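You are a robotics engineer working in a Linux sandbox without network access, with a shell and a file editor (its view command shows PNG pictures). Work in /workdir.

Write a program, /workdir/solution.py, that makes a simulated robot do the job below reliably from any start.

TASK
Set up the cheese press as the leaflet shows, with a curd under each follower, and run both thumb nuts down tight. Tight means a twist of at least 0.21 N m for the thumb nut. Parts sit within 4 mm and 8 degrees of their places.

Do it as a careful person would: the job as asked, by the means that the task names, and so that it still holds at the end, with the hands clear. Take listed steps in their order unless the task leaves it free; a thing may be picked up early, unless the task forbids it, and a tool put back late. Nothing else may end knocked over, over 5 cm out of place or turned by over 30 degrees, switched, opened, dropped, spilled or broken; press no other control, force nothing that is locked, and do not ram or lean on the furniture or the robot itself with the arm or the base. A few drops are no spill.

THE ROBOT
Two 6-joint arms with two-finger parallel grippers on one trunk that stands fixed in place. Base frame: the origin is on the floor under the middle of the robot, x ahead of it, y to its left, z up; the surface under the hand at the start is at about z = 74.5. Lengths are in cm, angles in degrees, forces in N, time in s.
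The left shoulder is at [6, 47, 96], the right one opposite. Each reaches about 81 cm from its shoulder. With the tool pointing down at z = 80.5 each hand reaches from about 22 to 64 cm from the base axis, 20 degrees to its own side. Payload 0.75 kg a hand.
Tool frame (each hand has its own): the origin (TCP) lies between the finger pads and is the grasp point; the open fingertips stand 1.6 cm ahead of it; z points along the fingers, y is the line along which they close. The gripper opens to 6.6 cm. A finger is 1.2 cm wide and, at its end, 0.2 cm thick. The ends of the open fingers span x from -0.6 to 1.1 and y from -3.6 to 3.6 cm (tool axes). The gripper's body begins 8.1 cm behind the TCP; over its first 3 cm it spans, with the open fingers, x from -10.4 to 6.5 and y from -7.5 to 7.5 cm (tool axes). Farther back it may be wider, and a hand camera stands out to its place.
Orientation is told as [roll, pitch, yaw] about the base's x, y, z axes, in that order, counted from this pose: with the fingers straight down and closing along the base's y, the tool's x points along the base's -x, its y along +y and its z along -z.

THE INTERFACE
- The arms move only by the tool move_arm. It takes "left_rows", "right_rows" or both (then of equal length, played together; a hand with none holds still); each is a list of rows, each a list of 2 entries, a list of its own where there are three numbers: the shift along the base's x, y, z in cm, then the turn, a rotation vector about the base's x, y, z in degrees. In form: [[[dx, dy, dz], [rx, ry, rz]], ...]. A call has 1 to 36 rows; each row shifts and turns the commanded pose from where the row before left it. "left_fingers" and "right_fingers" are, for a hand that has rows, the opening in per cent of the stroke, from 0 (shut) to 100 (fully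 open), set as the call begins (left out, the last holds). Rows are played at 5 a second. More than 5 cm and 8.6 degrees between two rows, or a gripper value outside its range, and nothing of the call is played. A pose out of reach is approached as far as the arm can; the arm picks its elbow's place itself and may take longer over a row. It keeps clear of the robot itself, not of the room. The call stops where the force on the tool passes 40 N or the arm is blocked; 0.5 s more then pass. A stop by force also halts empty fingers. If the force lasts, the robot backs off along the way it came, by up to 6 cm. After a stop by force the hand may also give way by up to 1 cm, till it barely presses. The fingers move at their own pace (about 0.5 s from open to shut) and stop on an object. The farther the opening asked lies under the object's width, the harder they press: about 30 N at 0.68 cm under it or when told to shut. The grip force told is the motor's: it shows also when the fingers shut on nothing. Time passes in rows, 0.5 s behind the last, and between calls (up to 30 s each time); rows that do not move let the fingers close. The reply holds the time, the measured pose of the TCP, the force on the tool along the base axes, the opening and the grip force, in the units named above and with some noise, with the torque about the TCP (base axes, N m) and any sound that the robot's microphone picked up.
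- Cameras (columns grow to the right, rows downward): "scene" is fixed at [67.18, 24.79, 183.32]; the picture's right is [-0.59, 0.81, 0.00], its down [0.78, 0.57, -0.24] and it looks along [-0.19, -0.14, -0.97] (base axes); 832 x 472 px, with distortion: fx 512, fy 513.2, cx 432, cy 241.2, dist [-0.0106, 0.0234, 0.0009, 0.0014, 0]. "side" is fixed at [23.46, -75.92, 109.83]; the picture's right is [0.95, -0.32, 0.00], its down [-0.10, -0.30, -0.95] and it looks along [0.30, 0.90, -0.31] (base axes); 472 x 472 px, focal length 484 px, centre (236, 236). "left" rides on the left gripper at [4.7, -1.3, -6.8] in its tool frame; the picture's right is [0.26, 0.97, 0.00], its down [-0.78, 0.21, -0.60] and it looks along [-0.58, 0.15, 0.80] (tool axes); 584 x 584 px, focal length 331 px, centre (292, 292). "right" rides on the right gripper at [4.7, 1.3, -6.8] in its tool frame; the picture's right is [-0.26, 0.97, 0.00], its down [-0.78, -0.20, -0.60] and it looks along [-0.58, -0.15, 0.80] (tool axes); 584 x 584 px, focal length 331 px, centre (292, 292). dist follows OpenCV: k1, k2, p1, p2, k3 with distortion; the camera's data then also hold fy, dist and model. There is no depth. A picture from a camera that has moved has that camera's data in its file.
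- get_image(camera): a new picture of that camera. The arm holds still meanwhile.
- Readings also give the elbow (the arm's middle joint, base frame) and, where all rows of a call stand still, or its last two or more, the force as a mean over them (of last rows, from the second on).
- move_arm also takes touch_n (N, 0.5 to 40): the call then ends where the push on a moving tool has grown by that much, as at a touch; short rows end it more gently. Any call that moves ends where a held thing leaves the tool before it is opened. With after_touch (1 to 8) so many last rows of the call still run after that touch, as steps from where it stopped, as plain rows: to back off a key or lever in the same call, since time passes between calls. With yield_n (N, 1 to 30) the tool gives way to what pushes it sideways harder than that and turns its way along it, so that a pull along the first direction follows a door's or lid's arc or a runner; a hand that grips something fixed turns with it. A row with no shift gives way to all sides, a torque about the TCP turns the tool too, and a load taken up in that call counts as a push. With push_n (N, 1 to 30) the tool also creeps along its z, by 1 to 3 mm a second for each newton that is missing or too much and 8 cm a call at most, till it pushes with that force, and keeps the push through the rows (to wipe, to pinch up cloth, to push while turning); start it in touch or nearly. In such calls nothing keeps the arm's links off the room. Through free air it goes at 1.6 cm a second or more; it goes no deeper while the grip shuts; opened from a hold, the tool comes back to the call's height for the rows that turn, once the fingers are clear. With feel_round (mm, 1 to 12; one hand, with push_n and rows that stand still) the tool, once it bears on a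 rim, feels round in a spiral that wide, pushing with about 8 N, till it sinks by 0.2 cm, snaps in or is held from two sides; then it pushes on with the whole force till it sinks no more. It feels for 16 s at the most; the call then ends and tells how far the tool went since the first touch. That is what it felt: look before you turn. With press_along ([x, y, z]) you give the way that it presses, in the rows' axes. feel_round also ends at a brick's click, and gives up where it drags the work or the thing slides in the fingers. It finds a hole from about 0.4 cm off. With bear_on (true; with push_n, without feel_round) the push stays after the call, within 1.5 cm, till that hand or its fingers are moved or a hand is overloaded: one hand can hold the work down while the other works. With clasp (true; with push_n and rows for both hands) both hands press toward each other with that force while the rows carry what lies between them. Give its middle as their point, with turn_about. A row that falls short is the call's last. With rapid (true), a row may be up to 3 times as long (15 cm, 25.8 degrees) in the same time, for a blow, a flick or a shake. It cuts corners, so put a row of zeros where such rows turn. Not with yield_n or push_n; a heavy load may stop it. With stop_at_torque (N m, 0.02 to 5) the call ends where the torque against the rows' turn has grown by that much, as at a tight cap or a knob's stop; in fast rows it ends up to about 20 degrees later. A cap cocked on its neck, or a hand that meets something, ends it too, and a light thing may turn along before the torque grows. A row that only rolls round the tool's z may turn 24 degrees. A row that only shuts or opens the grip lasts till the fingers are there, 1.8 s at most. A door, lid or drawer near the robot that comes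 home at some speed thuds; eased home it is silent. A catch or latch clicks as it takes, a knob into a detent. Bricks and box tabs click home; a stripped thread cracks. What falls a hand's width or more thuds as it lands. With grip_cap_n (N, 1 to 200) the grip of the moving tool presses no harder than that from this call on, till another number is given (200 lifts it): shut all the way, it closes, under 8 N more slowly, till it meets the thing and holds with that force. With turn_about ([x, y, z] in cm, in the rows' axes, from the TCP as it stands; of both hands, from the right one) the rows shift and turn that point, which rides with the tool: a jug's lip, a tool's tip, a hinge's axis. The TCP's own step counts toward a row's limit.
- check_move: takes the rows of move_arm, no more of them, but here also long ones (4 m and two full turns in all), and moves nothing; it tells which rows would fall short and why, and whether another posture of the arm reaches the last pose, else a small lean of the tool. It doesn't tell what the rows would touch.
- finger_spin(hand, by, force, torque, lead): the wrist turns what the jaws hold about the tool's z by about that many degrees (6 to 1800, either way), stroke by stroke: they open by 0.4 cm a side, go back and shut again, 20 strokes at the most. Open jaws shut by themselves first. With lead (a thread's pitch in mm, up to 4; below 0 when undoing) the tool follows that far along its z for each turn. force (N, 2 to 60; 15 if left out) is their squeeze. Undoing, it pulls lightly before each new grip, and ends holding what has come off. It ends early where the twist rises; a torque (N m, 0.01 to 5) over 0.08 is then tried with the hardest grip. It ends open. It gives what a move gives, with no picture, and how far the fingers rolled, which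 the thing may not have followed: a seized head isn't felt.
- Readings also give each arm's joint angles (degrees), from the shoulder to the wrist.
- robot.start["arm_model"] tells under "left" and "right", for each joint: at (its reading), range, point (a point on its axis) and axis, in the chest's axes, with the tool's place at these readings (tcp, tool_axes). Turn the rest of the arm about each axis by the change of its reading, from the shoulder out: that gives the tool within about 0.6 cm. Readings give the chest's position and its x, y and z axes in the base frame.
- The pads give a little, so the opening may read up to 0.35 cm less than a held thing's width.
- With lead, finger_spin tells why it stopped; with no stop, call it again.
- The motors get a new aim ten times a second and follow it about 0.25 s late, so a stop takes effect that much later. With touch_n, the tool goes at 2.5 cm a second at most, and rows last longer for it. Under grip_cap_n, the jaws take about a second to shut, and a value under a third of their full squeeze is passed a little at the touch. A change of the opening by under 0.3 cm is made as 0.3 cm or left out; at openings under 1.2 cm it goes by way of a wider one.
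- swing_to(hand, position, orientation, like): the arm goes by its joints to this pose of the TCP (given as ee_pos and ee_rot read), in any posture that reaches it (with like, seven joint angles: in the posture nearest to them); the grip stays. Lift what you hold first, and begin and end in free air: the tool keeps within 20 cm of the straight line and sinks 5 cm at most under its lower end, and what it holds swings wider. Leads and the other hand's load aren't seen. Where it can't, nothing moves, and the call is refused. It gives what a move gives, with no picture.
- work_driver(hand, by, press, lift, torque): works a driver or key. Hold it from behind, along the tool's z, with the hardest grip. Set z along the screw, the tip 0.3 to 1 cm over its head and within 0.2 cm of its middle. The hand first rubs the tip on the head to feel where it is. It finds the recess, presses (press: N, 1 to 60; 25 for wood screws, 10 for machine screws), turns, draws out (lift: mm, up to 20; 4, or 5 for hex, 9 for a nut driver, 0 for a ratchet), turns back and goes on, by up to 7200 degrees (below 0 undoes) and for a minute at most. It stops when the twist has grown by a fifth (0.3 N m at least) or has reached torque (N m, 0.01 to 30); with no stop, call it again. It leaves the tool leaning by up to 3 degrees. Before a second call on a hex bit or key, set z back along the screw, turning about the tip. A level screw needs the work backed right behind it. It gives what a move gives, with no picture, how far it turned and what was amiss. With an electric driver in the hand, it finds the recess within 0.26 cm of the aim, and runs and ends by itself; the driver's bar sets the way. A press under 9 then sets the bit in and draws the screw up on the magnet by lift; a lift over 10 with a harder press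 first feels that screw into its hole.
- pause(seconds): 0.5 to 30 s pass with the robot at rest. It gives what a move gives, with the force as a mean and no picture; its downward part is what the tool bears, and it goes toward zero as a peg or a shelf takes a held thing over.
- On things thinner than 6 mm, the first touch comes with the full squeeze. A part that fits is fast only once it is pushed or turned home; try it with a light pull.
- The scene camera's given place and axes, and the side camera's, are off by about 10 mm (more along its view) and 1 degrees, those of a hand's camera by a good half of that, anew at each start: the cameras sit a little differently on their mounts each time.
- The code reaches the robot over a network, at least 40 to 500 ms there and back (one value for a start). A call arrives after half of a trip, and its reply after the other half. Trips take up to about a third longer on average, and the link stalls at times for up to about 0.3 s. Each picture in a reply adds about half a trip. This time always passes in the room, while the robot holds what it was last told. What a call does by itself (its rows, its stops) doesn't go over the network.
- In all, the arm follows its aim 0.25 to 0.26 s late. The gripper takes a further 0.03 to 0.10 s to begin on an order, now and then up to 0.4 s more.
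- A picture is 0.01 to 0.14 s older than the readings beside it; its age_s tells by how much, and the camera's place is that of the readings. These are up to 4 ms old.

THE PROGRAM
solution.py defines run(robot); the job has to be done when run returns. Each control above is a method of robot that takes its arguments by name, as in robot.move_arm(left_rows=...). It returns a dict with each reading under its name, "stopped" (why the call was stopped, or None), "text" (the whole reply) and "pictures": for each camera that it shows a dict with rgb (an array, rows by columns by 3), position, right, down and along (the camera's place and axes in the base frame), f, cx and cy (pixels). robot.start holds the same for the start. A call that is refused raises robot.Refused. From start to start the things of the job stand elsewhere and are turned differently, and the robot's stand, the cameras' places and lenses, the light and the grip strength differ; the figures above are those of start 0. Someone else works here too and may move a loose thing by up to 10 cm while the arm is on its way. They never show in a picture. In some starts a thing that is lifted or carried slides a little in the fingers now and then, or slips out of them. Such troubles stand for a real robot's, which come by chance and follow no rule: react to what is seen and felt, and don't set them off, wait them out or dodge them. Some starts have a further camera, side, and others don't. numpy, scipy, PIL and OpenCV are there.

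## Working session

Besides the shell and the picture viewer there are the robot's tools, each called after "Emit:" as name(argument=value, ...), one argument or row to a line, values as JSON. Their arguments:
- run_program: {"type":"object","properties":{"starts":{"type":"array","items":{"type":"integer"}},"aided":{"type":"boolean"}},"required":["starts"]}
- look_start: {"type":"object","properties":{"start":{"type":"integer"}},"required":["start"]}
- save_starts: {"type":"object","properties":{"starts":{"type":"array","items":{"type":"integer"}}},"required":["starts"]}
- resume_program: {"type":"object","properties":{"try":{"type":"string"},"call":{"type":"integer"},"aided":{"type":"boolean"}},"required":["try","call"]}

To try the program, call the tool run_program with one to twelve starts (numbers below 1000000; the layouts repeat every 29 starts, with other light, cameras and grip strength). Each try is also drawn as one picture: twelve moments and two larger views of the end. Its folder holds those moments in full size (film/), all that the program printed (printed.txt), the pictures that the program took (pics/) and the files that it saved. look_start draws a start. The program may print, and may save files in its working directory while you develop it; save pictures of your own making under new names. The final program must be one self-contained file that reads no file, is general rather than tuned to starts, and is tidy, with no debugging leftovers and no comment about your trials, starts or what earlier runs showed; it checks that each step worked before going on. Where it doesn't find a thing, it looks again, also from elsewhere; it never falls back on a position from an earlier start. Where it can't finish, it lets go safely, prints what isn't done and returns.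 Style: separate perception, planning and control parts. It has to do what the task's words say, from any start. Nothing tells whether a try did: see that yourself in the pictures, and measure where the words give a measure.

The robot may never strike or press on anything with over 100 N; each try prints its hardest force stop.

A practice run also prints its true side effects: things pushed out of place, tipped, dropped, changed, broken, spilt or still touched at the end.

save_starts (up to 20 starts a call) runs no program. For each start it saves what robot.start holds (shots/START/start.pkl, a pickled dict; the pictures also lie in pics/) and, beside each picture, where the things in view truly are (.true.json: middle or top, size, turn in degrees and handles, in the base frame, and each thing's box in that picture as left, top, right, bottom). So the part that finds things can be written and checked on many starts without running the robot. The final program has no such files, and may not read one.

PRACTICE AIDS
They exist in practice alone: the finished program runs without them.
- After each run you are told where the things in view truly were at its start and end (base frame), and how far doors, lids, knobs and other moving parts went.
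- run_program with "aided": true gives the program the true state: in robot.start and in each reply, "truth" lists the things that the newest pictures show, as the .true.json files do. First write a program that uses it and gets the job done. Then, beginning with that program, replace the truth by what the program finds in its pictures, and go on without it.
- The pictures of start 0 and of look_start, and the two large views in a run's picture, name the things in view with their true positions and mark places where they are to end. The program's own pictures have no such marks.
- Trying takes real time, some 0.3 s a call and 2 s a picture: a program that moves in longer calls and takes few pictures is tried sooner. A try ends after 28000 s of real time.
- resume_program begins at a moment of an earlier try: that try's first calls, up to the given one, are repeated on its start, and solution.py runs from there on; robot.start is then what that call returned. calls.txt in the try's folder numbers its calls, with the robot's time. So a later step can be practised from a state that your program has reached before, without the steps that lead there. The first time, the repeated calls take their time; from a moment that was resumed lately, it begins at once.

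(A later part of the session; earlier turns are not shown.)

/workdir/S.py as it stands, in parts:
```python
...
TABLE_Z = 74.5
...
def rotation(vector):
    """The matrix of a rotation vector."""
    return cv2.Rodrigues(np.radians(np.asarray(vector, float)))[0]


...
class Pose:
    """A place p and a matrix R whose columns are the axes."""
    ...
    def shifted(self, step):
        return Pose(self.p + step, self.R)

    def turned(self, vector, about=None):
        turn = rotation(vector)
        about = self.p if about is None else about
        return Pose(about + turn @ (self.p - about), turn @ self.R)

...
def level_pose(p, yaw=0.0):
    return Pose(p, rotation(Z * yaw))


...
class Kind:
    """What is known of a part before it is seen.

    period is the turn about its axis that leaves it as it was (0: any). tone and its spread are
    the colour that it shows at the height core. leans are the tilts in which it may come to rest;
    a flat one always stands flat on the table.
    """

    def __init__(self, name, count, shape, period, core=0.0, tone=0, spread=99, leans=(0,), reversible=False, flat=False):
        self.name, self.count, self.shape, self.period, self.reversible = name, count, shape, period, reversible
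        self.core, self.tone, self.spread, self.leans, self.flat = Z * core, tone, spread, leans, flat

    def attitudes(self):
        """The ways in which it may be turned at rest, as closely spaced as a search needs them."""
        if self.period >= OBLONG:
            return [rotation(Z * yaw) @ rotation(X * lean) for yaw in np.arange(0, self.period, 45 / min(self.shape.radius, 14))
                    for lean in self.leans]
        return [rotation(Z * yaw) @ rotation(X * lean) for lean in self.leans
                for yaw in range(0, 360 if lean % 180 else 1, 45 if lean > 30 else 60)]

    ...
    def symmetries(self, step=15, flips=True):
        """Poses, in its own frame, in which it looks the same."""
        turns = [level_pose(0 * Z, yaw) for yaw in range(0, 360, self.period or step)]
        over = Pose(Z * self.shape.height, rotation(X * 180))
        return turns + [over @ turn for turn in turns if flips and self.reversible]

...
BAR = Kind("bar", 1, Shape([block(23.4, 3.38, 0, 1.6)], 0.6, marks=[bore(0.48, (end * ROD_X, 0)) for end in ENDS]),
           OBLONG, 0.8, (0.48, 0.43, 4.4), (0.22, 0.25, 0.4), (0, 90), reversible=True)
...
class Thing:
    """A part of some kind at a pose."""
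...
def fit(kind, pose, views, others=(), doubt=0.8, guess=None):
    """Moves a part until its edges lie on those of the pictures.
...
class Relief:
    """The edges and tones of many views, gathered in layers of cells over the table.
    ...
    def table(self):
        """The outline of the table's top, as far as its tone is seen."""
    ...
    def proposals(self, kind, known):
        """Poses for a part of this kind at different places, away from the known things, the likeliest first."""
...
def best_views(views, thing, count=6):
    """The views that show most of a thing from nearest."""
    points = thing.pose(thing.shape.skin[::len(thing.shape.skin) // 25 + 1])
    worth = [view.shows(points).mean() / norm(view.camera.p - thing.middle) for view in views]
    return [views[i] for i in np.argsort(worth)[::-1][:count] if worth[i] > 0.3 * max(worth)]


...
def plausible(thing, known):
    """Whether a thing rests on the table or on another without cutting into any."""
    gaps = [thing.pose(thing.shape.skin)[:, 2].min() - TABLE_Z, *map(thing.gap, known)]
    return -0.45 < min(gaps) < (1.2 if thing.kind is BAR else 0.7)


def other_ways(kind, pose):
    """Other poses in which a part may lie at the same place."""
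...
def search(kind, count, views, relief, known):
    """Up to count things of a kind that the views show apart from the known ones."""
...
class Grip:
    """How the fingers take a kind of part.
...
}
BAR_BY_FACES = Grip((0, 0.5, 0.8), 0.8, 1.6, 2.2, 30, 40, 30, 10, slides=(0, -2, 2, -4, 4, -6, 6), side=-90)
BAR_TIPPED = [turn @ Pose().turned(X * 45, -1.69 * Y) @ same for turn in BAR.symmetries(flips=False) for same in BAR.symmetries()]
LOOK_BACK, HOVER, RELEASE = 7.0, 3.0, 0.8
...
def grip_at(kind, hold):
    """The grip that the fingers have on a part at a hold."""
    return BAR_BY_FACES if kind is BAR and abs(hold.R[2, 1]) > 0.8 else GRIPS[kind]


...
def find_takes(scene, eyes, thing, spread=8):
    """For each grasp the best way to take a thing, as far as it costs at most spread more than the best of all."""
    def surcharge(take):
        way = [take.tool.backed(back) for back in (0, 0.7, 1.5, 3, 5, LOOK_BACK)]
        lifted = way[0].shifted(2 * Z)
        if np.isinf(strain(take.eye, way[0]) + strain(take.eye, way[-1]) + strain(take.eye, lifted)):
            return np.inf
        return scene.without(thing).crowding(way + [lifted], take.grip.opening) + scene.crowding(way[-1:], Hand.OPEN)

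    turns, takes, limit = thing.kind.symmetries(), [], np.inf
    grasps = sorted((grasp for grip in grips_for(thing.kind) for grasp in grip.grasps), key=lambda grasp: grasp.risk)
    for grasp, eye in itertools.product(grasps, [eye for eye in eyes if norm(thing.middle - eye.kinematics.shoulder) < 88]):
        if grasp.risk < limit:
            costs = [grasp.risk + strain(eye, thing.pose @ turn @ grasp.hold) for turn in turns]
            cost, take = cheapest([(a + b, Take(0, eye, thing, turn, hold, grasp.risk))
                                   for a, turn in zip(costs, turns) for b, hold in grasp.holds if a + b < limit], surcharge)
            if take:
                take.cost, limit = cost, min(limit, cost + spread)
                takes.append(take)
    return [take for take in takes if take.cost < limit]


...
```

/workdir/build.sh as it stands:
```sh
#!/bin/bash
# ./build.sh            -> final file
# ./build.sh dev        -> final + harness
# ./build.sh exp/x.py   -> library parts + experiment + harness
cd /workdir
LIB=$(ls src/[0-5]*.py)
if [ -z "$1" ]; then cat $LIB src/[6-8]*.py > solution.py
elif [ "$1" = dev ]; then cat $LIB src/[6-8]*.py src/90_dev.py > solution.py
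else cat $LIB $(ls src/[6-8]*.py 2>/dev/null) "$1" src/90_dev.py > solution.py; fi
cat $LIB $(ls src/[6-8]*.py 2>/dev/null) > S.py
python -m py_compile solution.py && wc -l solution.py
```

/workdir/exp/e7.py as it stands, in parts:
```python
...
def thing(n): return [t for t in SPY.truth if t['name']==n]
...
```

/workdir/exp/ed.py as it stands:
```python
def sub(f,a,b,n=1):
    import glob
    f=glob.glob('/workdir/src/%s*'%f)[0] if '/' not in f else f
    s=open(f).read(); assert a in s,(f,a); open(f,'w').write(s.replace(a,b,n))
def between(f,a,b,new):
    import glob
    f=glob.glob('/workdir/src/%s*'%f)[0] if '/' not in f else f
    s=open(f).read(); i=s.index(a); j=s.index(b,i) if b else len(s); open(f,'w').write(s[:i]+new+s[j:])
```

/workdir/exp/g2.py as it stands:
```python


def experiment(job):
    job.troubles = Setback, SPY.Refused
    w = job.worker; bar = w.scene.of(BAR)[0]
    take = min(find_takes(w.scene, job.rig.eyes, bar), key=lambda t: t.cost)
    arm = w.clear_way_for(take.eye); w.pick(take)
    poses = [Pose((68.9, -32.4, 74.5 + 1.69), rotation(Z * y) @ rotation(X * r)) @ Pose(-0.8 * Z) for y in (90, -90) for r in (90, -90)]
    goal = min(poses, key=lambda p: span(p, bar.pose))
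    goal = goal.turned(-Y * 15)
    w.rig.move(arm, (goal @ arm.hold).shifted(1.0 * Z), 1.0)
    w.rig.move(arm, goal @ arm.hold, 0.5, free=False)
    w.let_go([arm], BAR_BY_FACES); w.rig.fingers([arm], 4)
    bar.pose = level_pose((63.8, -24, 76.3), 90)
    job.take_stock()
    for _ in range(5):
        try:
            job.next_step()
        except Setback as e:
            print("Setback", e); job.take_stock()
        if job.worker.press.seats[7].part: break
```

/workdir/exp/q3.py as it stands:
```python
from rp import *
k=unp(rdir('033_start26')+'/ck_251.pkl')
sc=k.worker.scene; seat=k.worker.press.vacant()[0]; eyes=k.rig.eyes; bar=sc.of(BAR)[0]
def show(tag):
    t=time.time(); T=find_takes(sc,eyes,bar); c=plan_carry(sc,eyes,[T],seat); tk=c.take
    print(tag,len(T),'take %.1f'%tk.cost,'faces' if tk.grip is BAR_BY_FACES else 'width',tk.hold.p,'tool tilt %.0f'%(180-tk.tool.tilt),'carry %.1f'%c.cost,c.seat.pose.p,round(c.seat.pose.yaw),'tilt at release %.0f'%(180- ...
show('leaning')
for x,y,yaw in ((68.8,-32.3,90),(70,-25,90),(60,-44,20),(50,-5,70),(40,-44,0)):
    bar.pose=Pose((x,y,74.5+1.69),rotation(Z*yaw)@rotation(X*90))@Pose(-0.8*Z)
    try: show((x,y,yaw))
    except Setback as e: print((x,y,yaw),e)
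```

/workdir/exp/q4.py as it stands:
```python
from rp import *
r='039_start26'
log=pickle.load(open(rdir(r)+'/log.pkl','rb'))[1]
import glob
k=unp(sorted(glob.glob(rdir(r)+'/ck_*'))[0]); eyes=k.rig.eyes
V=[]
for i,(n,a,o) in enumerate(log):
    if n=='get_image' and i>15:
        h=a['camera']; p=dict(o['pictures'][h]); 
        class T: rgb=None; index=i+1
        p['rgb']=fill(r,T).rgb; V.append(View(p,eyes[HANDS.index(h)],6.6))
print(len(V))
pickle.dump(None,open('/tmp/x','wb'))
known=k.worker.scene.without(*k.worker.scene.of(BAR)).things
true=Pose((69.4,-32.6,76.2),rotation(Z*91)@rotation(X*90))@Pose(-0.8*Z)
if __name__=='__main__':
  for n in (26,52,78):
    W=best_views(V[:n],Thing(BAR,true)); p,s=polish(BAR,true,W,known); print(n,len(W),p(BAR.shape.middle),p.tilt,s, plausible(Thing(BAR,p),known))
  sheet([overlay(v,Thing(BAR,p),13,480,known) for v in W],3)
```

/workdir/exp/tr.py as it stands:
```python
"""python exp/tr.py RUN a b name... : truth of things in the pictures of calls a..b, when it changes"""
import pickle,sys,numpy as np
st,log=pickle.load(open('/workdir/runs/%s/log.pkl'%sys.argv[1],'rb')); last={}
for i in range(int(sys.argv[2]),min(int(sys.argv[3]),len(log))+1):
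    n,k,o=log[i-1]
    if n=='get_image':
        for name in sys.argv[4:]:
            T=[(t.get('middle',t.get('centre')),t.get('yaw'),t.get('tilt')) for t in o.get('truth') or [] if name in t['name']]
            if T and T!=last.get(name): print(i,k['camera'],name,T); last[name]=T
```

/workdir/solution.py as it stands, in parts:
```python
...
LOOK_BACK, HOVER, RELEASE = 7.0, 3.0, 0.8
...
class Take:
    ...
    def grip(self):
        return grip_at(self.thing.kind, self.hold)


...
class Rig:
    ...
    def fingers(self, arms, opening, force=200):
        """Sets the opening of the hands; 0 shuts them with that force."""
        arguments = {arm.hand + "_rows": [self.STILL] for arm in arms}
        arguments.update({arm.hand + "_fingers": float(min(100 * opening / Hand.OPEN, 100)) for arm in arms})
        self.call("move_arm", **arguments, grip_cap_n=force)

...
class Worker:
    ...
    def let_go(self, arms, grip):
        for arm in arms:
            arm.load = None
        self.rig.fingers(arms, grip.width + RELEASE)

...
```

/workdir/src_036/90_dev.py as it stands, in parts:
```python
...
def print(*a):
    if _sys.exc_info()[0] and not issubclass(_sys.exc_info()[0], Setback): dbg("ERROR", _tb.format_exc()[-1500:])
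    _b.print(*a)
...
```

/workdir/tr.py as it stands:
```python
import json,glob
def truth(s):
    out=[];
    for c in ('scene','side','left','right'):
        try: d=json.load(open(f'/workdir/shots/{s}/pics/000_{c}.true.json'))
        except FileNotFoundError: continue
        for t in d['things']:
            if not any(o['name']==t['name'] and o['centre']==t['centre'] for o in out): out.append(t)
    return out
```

View /workdir/v/a.png

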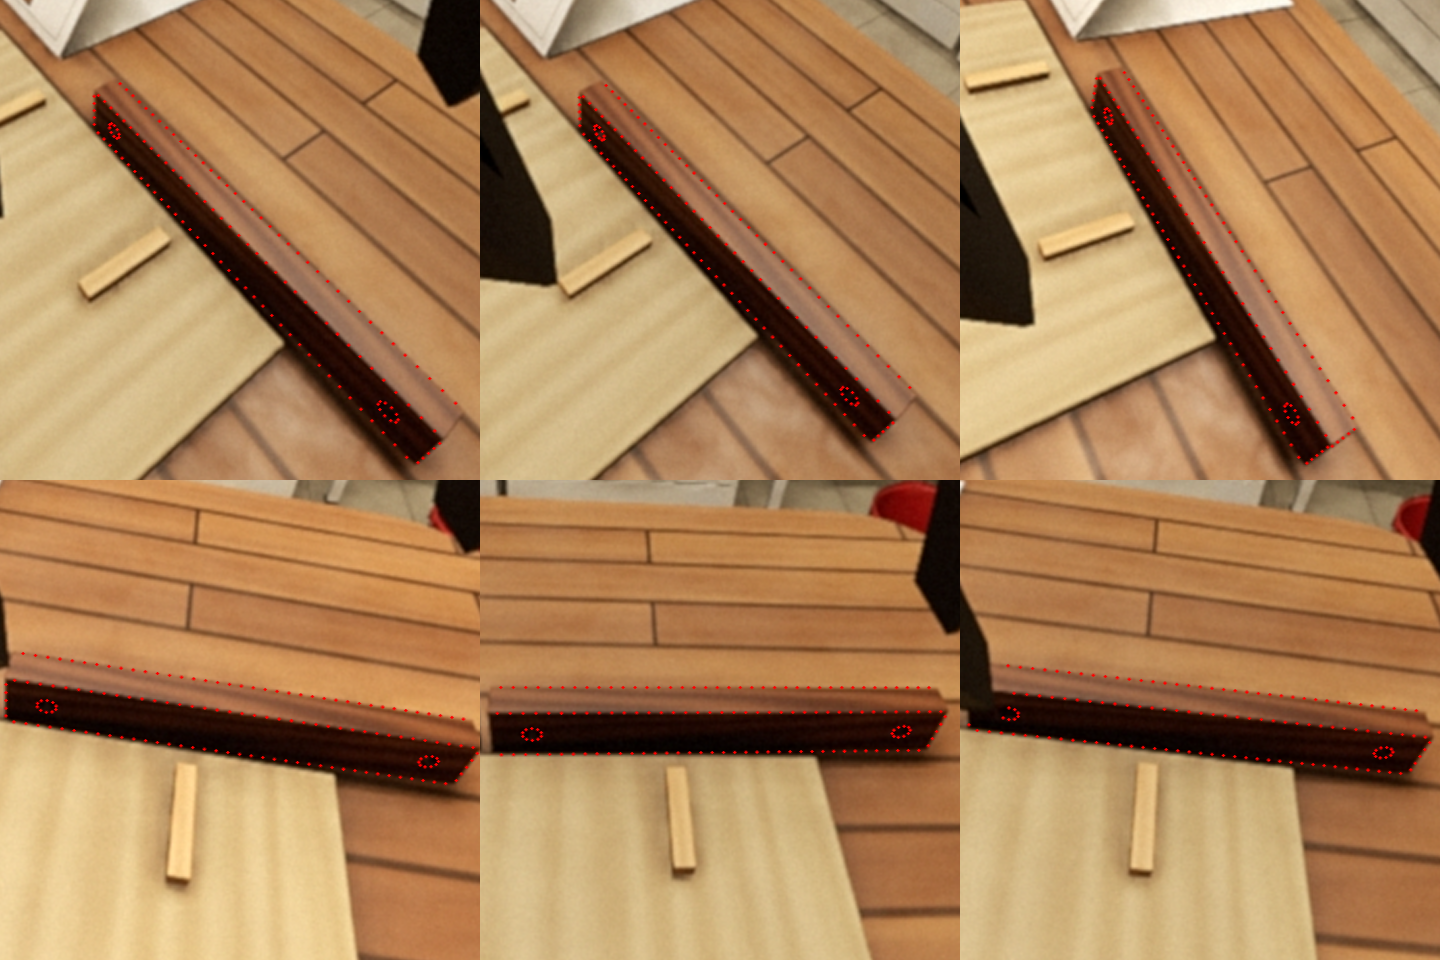

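```bash
cd /workdir; export OMP_NUM_THREADS=1; cat > exp/q5.py <<'E'
from q4 import *
import S
rel=Relief(V[:26])
for pose in itertools.islice(rel.proposals(BAR,known),5):
    W=best_views(V[:26],Thing(BAR,pose))
    F=sorted([fit(BAR,w,W,known,0.7) for w in [pose]+other_ways(BAR,pose)],key=lambda f:-f[1])
    print(pose(BAR.shape.middle),round(pose.yaw),round(pose.tilt),[(p(BAR.shape.middle).round(1).tolist(),round(p.tilt),round(s,2),bool(plausible(Thing(BAR,p),known))) for p,s in F[:3]])
t=time.time(); print([(f.middle,f.pose.tilt,f.support) for f in search(BAR,1,V[:26],rel,known)],time.time()-t)
E
python exp/q5.py; PYTHONPATH=exp python - <<'E'
from ed import *
between('30','    turns = [leans * (a, b, 0)','''    poses = [way.shifted(Z * (TABLE_Z''','''    level = level_pose(middle - kind.shape.middle, pose.yaw)
    poses = [level @ Pose().turned(leans * (a, b, 0), kind.shape.middle) for a in (-1, 0, 1) for b in (-1, 0, 1)]
    poses += [level @ Pose(Y * aside).turned(X * lean, kind.shape.middle + Y * aside) for lean in kind.leans[1:] for aside in (-1.6, 0, 1.6)]
''')
E
./build.sh; python exp/q5.py
```

```text
78
[ 67.5 -32.5  76.2] 92 0 [([68.6, -32.5, 76.1], 1, np.float64(0.2), True), ([68.4, -32.6, 77.1], 0, np.float64(0.19), True), ([68.4, -32.5, 77.1], 22, np.float64(0.16), True)]
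[ 70.75 -26.25  75.3 ] 76 0 [([70.8, -26.3, 76.1], 90, np.float64(0.17), True), ([69.7, -25.8, 75.2], 0, np.float64(0.15), True), ([70.9, -26.2, 75.2], 0, np.float64(0.13), True)]
[ 68.75 -19.75  76.19] 88 90 [([68.7, -19.7, 77.9], 22, np.float64(0.12), True), ([68.7, -19.5, 77.4], 22, np.float64(0.11), True), ([68.4, -19.6, 75.0], 89, np.float64(0.11), False)]
[ 66.   -34.    77.99] 88 90 [([66.1, -34.0, 77.0], 23, np.float64(0.09), True), ([67.1, -33.9, 76.8], 22, np.float64(0.08), True), ([66.8, -33.9, 77.1], 3, np.float64(0.07), True)]
[ 70.25 -32.75  76.2 ] 80 0 [([70.2, -32.7, 76.9], 22, np.float64(0.18), True), ([69.8, -32.6, 76.1], 1, np.float64(0.17), True), ([68.9, -32.5, 76.0], 1, np.float64(0.17), True)]
[] 27.001052856445312
2356 solution.py
78
[ 67.5 -32.5  76.2] 92 0 [([69.4, -32.6, 76.1], 89, np.float64(0.36), True), ([69.4, -32.6, 76.1], 89, np.float64(0.36), True), ([68.6, -32.5, 76.1], 1, np.float64(0.2), True)]
[ 70.75 -26.25  75.3 ] 76 0 [([70.8, -26.3, 76.1], 90, np.float64(0.17), True), ([69.7, -25.8, 75.2], 0, np.float64(0.15), True), ([69.1, -25.9, 76.3], 91, np.float64(0.14), True)]
[ 68.75 -19.75  76.19] 88 90 [([68.7, -19.7, 77.9], 22, np.float64(0.12), True), ([68.7, -19.5, 77.4], 22, np.float64(0.11), True), ([68.4, -19.6, 75.0], 89, np.float64(0.11), False)]
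[ 66.   -34.    77.99] 88 90 [([66.1, -34.0, 77.0], 23, np.float64(0.09), True), ([67.1, -33.9, 76.8], 22, np.float64(0.08), True), ([66.8, -33.9, 77.1], 3, np.float64(0.07), True)]
[ 70.25 -32.75  76.2 ] 80 0 [([70.2, -32.7, 76.9], 22, np.float64(0.18), True), ([69.8, -32.6, 76.1], 1, np.float64(0.17), True), ([68.9, -32.5, 76.0], 1, np.float64(0.17), True)]
[(array([ 69.43, -32.58,  76.11]), np.float64(89.23513538621305), np.float64(0.3610553546238389))] 30.654221296310425
```

```bash
cd /workdir; export OMP_NUM_THREADS=1; PYTHONPATH=exp python - <<'E'
from ed import *
sub('10','''            return [rotation(Z * yaw) @ rotation(X * lean) for yaw in np.arange(0, self.period, 45 / min(self.shape.radius, 14))
                    for lean in self.leans]
''','''            return [rotation(Z * yaw) @ rotation(X * self.leans[0]) for yaw in np.arange(0, self.period, 45 / min(self.shape.radius, 14))]
''')
sub('10','leans are the tilts in which it may come to rest;\n    a flat one always stands flat on the table.','leans are the tilts in which it may come to rest,\n    the usual one first; a flat one always stands flat on the table.')
E
./build.sh; python exp/q5.py | tail -1; ./build.sh exp/g2.py
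```

```text
2355 solution.py
[(array([ 69.43, -32.58,  76.11]), np.float64(89.23513538621305), np.float64(0.3610553546238389))] 28.76007056236267
2490 solution.py
```

Emit:
resume_program(
  try="033_start26",
  call=251,
  aided=true,
)

```text
start 26: the program ran to its end; ended at 804 s after 103 calls; force stops 0; side effects: none; picture: runs/040_start26/film.png
truly, at the start (base frame, cm): cheese press base middle [48.0, 7.5, 83.3], turned -50.0 degrees; whey pan middle [66.1, 42.3, 76.3], turned -40.0 degrees; cheese mold middle [47.5, 44.8, 78.5], turned -85.0 degrees; cheese curd middle [51.6, -14.5, 77.5], turned 175.0 degrees; follower middle [36.2, -16.6, 76.7], turned -7.0 degrees; cheese mold middle [50.3, 35.4, 78.5], turned -90.0 degrees; cheese curd middle [55.5, -24.5, 77.5], turned -90.0 degrees; follower middle [44.1, -17.9, 77.7], turned -173.0 degrees; press bar middle [68.3, -32.4, 76.0], turned -90.0 degrees; press spring middle [49.4, 24.6, 77.0], turned -27.0 degrees; press spring middle [45.4, 23.8, 77.0], turned 40.0 degrees; thumb nut middle [53.3, -30.9, 76.3], turned 84.0 degrees; thumb nut middle [48.4, -36.6, 76.3], turned -162.0 degrees; second cheese press parts board middle [53.5, -24.0, 75.4], turned -90.0 degrees; first cheese press parts board middle [53.8, 36.9, 75.6], turned -90.0 degrees
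truly, at the end (base frame, cm): cheese press base middle [31.7, 1.9, 83.3], turned -81.0 degrees; whey pan middle [31.7, 2.0, 77.8], turned -82.0 degrees; cheese mold middle [32.2, -1.8, 80.4], turned -86.0 degrees; follower middle [32.1, -1.8, 84.0], turned -20.0 degrees; cheese mold middle [31.2, 5.6, 80.4], turned 37.0 degrees; follower middle [31.2, 5.6, 84.0], turned -73.0 degrees; press bar middle [31.8, 2.0, 87.1], turned -81.0 degrees; press spring middle [49.4, 24.6, 77.0], turned -27.0 degrees; press spring middle [45.4, 23.8, 77.0], turned 40.0 degrees; thumb nut middle [53.3, -30.9, 76.3], turned 84.0 degrees; thumb nut middle [48.4, -36.6, 76.3], turned -162.0 degrees; first cheese press parts board middle [53.8, 36.9, 75.6], turned -90.0 degrees; second cheese press parts board middle [53.5, -24.0, 75.4], turned -90.0 degrees
```

```bash
cd /workdir; sed -E 's/ +/ /g' runs/040_start26/dev.txt | grep -E "bar|SETB|width|ERR" | cut -c1-130 | sed -n 7,30p; export OMP_NUM_THREADS=1; python exp/tr.py 040_start26 1 100 bar
```

```text
 fit#5 bar n6 sup 0.28 k-1/14 moved [0. 0. 0.] turned [0. 0. 0.] tilt 0.0 at [ 63.8 -24. 77.1] FAILED
 identify bar [ 67.5 -32.75 75.4 ] -> [ 69.48 -32.83 76.13] 0.40
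 identify bar [ 70.25 -33. 75.4 ] -> None
 identify bar [ 67.75 -45.75 75.4 ] -> None
 identify bar [ 71. -26.25 74.5 ] -> None
 identify bar [ 69.5 -24.75 76.3 ] -> None
 identify bar [ 66.5 -34.5 76.3] -> None
 identify bar [ 61. -37.5 75.4] -> None
 identify bar [ 69.5 -19.5 75.4] -> None
 bar's rests [ 53.66 -24. 75.31] yaw -90 tilt 0 sup 0.00
 bar [ 69.48 -32.83 76.13] yaw 90 tilt 89 sup 0.40
[59 702s] REACH right bar lean 75 roll -75 p [0.3 1.71 1.12] cost 5.8 tool tilt 16
 fit#12 bar n1 sup 0.32 k0/14 moved [ 0.02 0. -0.01] turned [0. 0.4 0.1] tilt 89.1 at [ 69.49 -32.83 76.12]
 fit#13 bar n2 sup 0.37 k0/14 moved [ 0.02 0. -0.02] turned [ 0. 0.1 -0.2] tilt 89.1 at [ 69.51 -32.83 76.1 ]
 fit#14 bar n1 sup 0.41 k12/13 moved [-0. 0. 0.] turned [-0. 0. -0.1] tilt 89.1 at [ 69.51 -32.83 76.1 ]
 width [(1.54, 27.9)]
 fit#15 bar n1 sup 0.26 k8/14 moved [-0.07 0.04 0.08] turned [ 1.1 -0.1 0.8] tilt 105.4 at [ 69.53 -32.73 78.11]
[70 721s] PUT bar lean 90 roll -90 p [0.24 1.72 0.87] to [ 48. -24. 75.5] RELAY cost 4.1
 fit#16 bar n1 sup 0.76 k0/2 moved [ 0.05 0.08 -0.03] turned [-0.1 0.1 0.2] tilt 0.1 at [ 47.95 -24. 76.27]
[77 742s] REACH right bar lean 0 roll 0 p [0.3 0. 1.85] cost 0.1 tool tilt 0
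 fit#17 bar n1 sup 0.43 k4/14 moved [-0.07 0.01 -0.02] turned [-0. 0. 0.2] tilt 0.1 at [ 47.88 -24. 76.26]
 fit#18 bar n2 sup 0.47 k5/14 moved [ 0. -0.02 0.02] turned [ 0. -0. 0.] tilt 0.1 at [ 47.88 -24.01 76.27]
 fit#19 bar n1 sup 0.54 k12/13 moved [-0.01 -0.03 0.05] turned [-0.1 0. 0. ] tilt 0.2 at [ 47.87 -24.04 76.32]
 width [(3.33, 27.8)]
3 right bar [([68.3, -32.4, 76.0], -90.0, 27)]
11 right bar [([68.4, -32.4, 78.1], -91.0, 56)]
21 left bar [([69.2, -32.8, 76.2], -90.0, 90)]
70 right bar [([69.2, -32.7, 78.2], -90.0, 73)]
77 right bar [([47.7, -24.1, 76.3], 60.0, 180)]
88 right bar [([47.5, -24.1, 78.4], 61.0, 180)]
92 right bar [([27.3, 1.4, 95.6], -81.0, 179)]
94 right bar [([31.7, 2.1, 95.6], -81.0, 179)]
96 right bar [([31.7, 2.0, 93.7], -81.0, 180)]
```

```bash
cd /workdir; export OMP_NUM_THREADS=1; PYTHONPATH=exp python - <<'E'
from ed import *
sub('40','BAR_BY_FACES = Grip((0, 0.5, 0.8), 0.8, 1.6, 2.2, 30, 40, 30, 10, slides=(0, -2, 2, -4, 4, -6, 6), side=-90)','BAR_BY_FACES = Grip((0, 0.5, 0.8), 0.8, 1.6, 2.2, 30, 30, 35, 10, (0, 180), slides=(0, -3, 3, -6, 6, -8, 8), side=-90)')
sub('40','''BAR_TIPPED = [turn @ Pose().turned(X * 45, -1.69 * Y) @ same for turn in BAR.symmetries(flips=False) for same in BAR.symmetries()]''','''BAR_TIPPED = [a @ Pose().turned(X * 45, -1.69 * Y) @ b for a, b in itertools.product(BAR.symmetries(flips=False), repeat=2)]''')
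sub('40','abs(hold.R[2, 1]) > 0.8 else','abs(hold.R[2, 1]) > 0.79 else')
sub('40','turns, takes, limit = thing.kind.symmetries(), [], np.inf','turns, takes, limit = thing.kind.symmetries(flips=thing.pose.tilt > 45), [], np.inf')
E
./build.sh; python exp/q3.py
```

```text
2355 solution.py
leaning 50 take 15.1 faces [-6.71  1.43  1.34] tool tilt 38 carry 21.6 [ 54.  -24.   75.5] 0 tilt at release 25 rel 0 25.9s
(68.8, -32.3, 90) 158 take 5.1 faces [0.51 1.64 1.11] tool tilt 18 carry 12.3 [ 48.  -24.   75.5] 60 tilt at release 31 rel 0 26.4s
(70, -25, 90) 116 take 7.4 faces [2.9  1.57 1.19] tool tilt 22 carry 14.1 [ 48.  -24.   75.5] 60 tilt at release 27 rel 0 24.9s
(60, -44, 20) 528 take 0.8 faces [0.3  1.3  0.87] tool tilt 5 carry 9.3 [ 56.  -46.   74.5] 0 tilt at release 40 rel 0 5.5s
(50, -5, 70) 548 take 1.0 faces [-0.16  1.34  0.87] tool tilt 11 carry 9.7 [ 48.  -24.   75.5] 60 tilt at release 41 rel 0 7.2s
(40, -44, 0) 556 take 0.8 faces [-0.3   1.3   0.87] tool tilt 5 carry 9.3 [ 54.  -46.   74.5] 0 tilt at release 40 rel 0 5.6s
```

```bash
cd /workdir; export OMP_NUM_THREADS=1; PYTHONPATH=exp python - <<'E'
from ed import *
sub('40','2.2, 30, 30, 35, 10, (0, 180)','2.2, 30, 30, 30, 10, (0, 180)')
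sub('40','abs(hold.R[2, 1]) > 0.79 else','abs(hold.R[2, 1]) > 0.8 else')
sub('60','self.rig.fingers(arms, grip.width + RELEASE)','self.rig.fingers(arms, max(grip.width, *(arm.opening for arm in arms)) + RELEASE)')
E
./build.sh; python exp/lint.py solution.py; ./build.sh dev; cp -r src src_041
```

```text
2355 solution.py
longest 146
2469 solution.py
```

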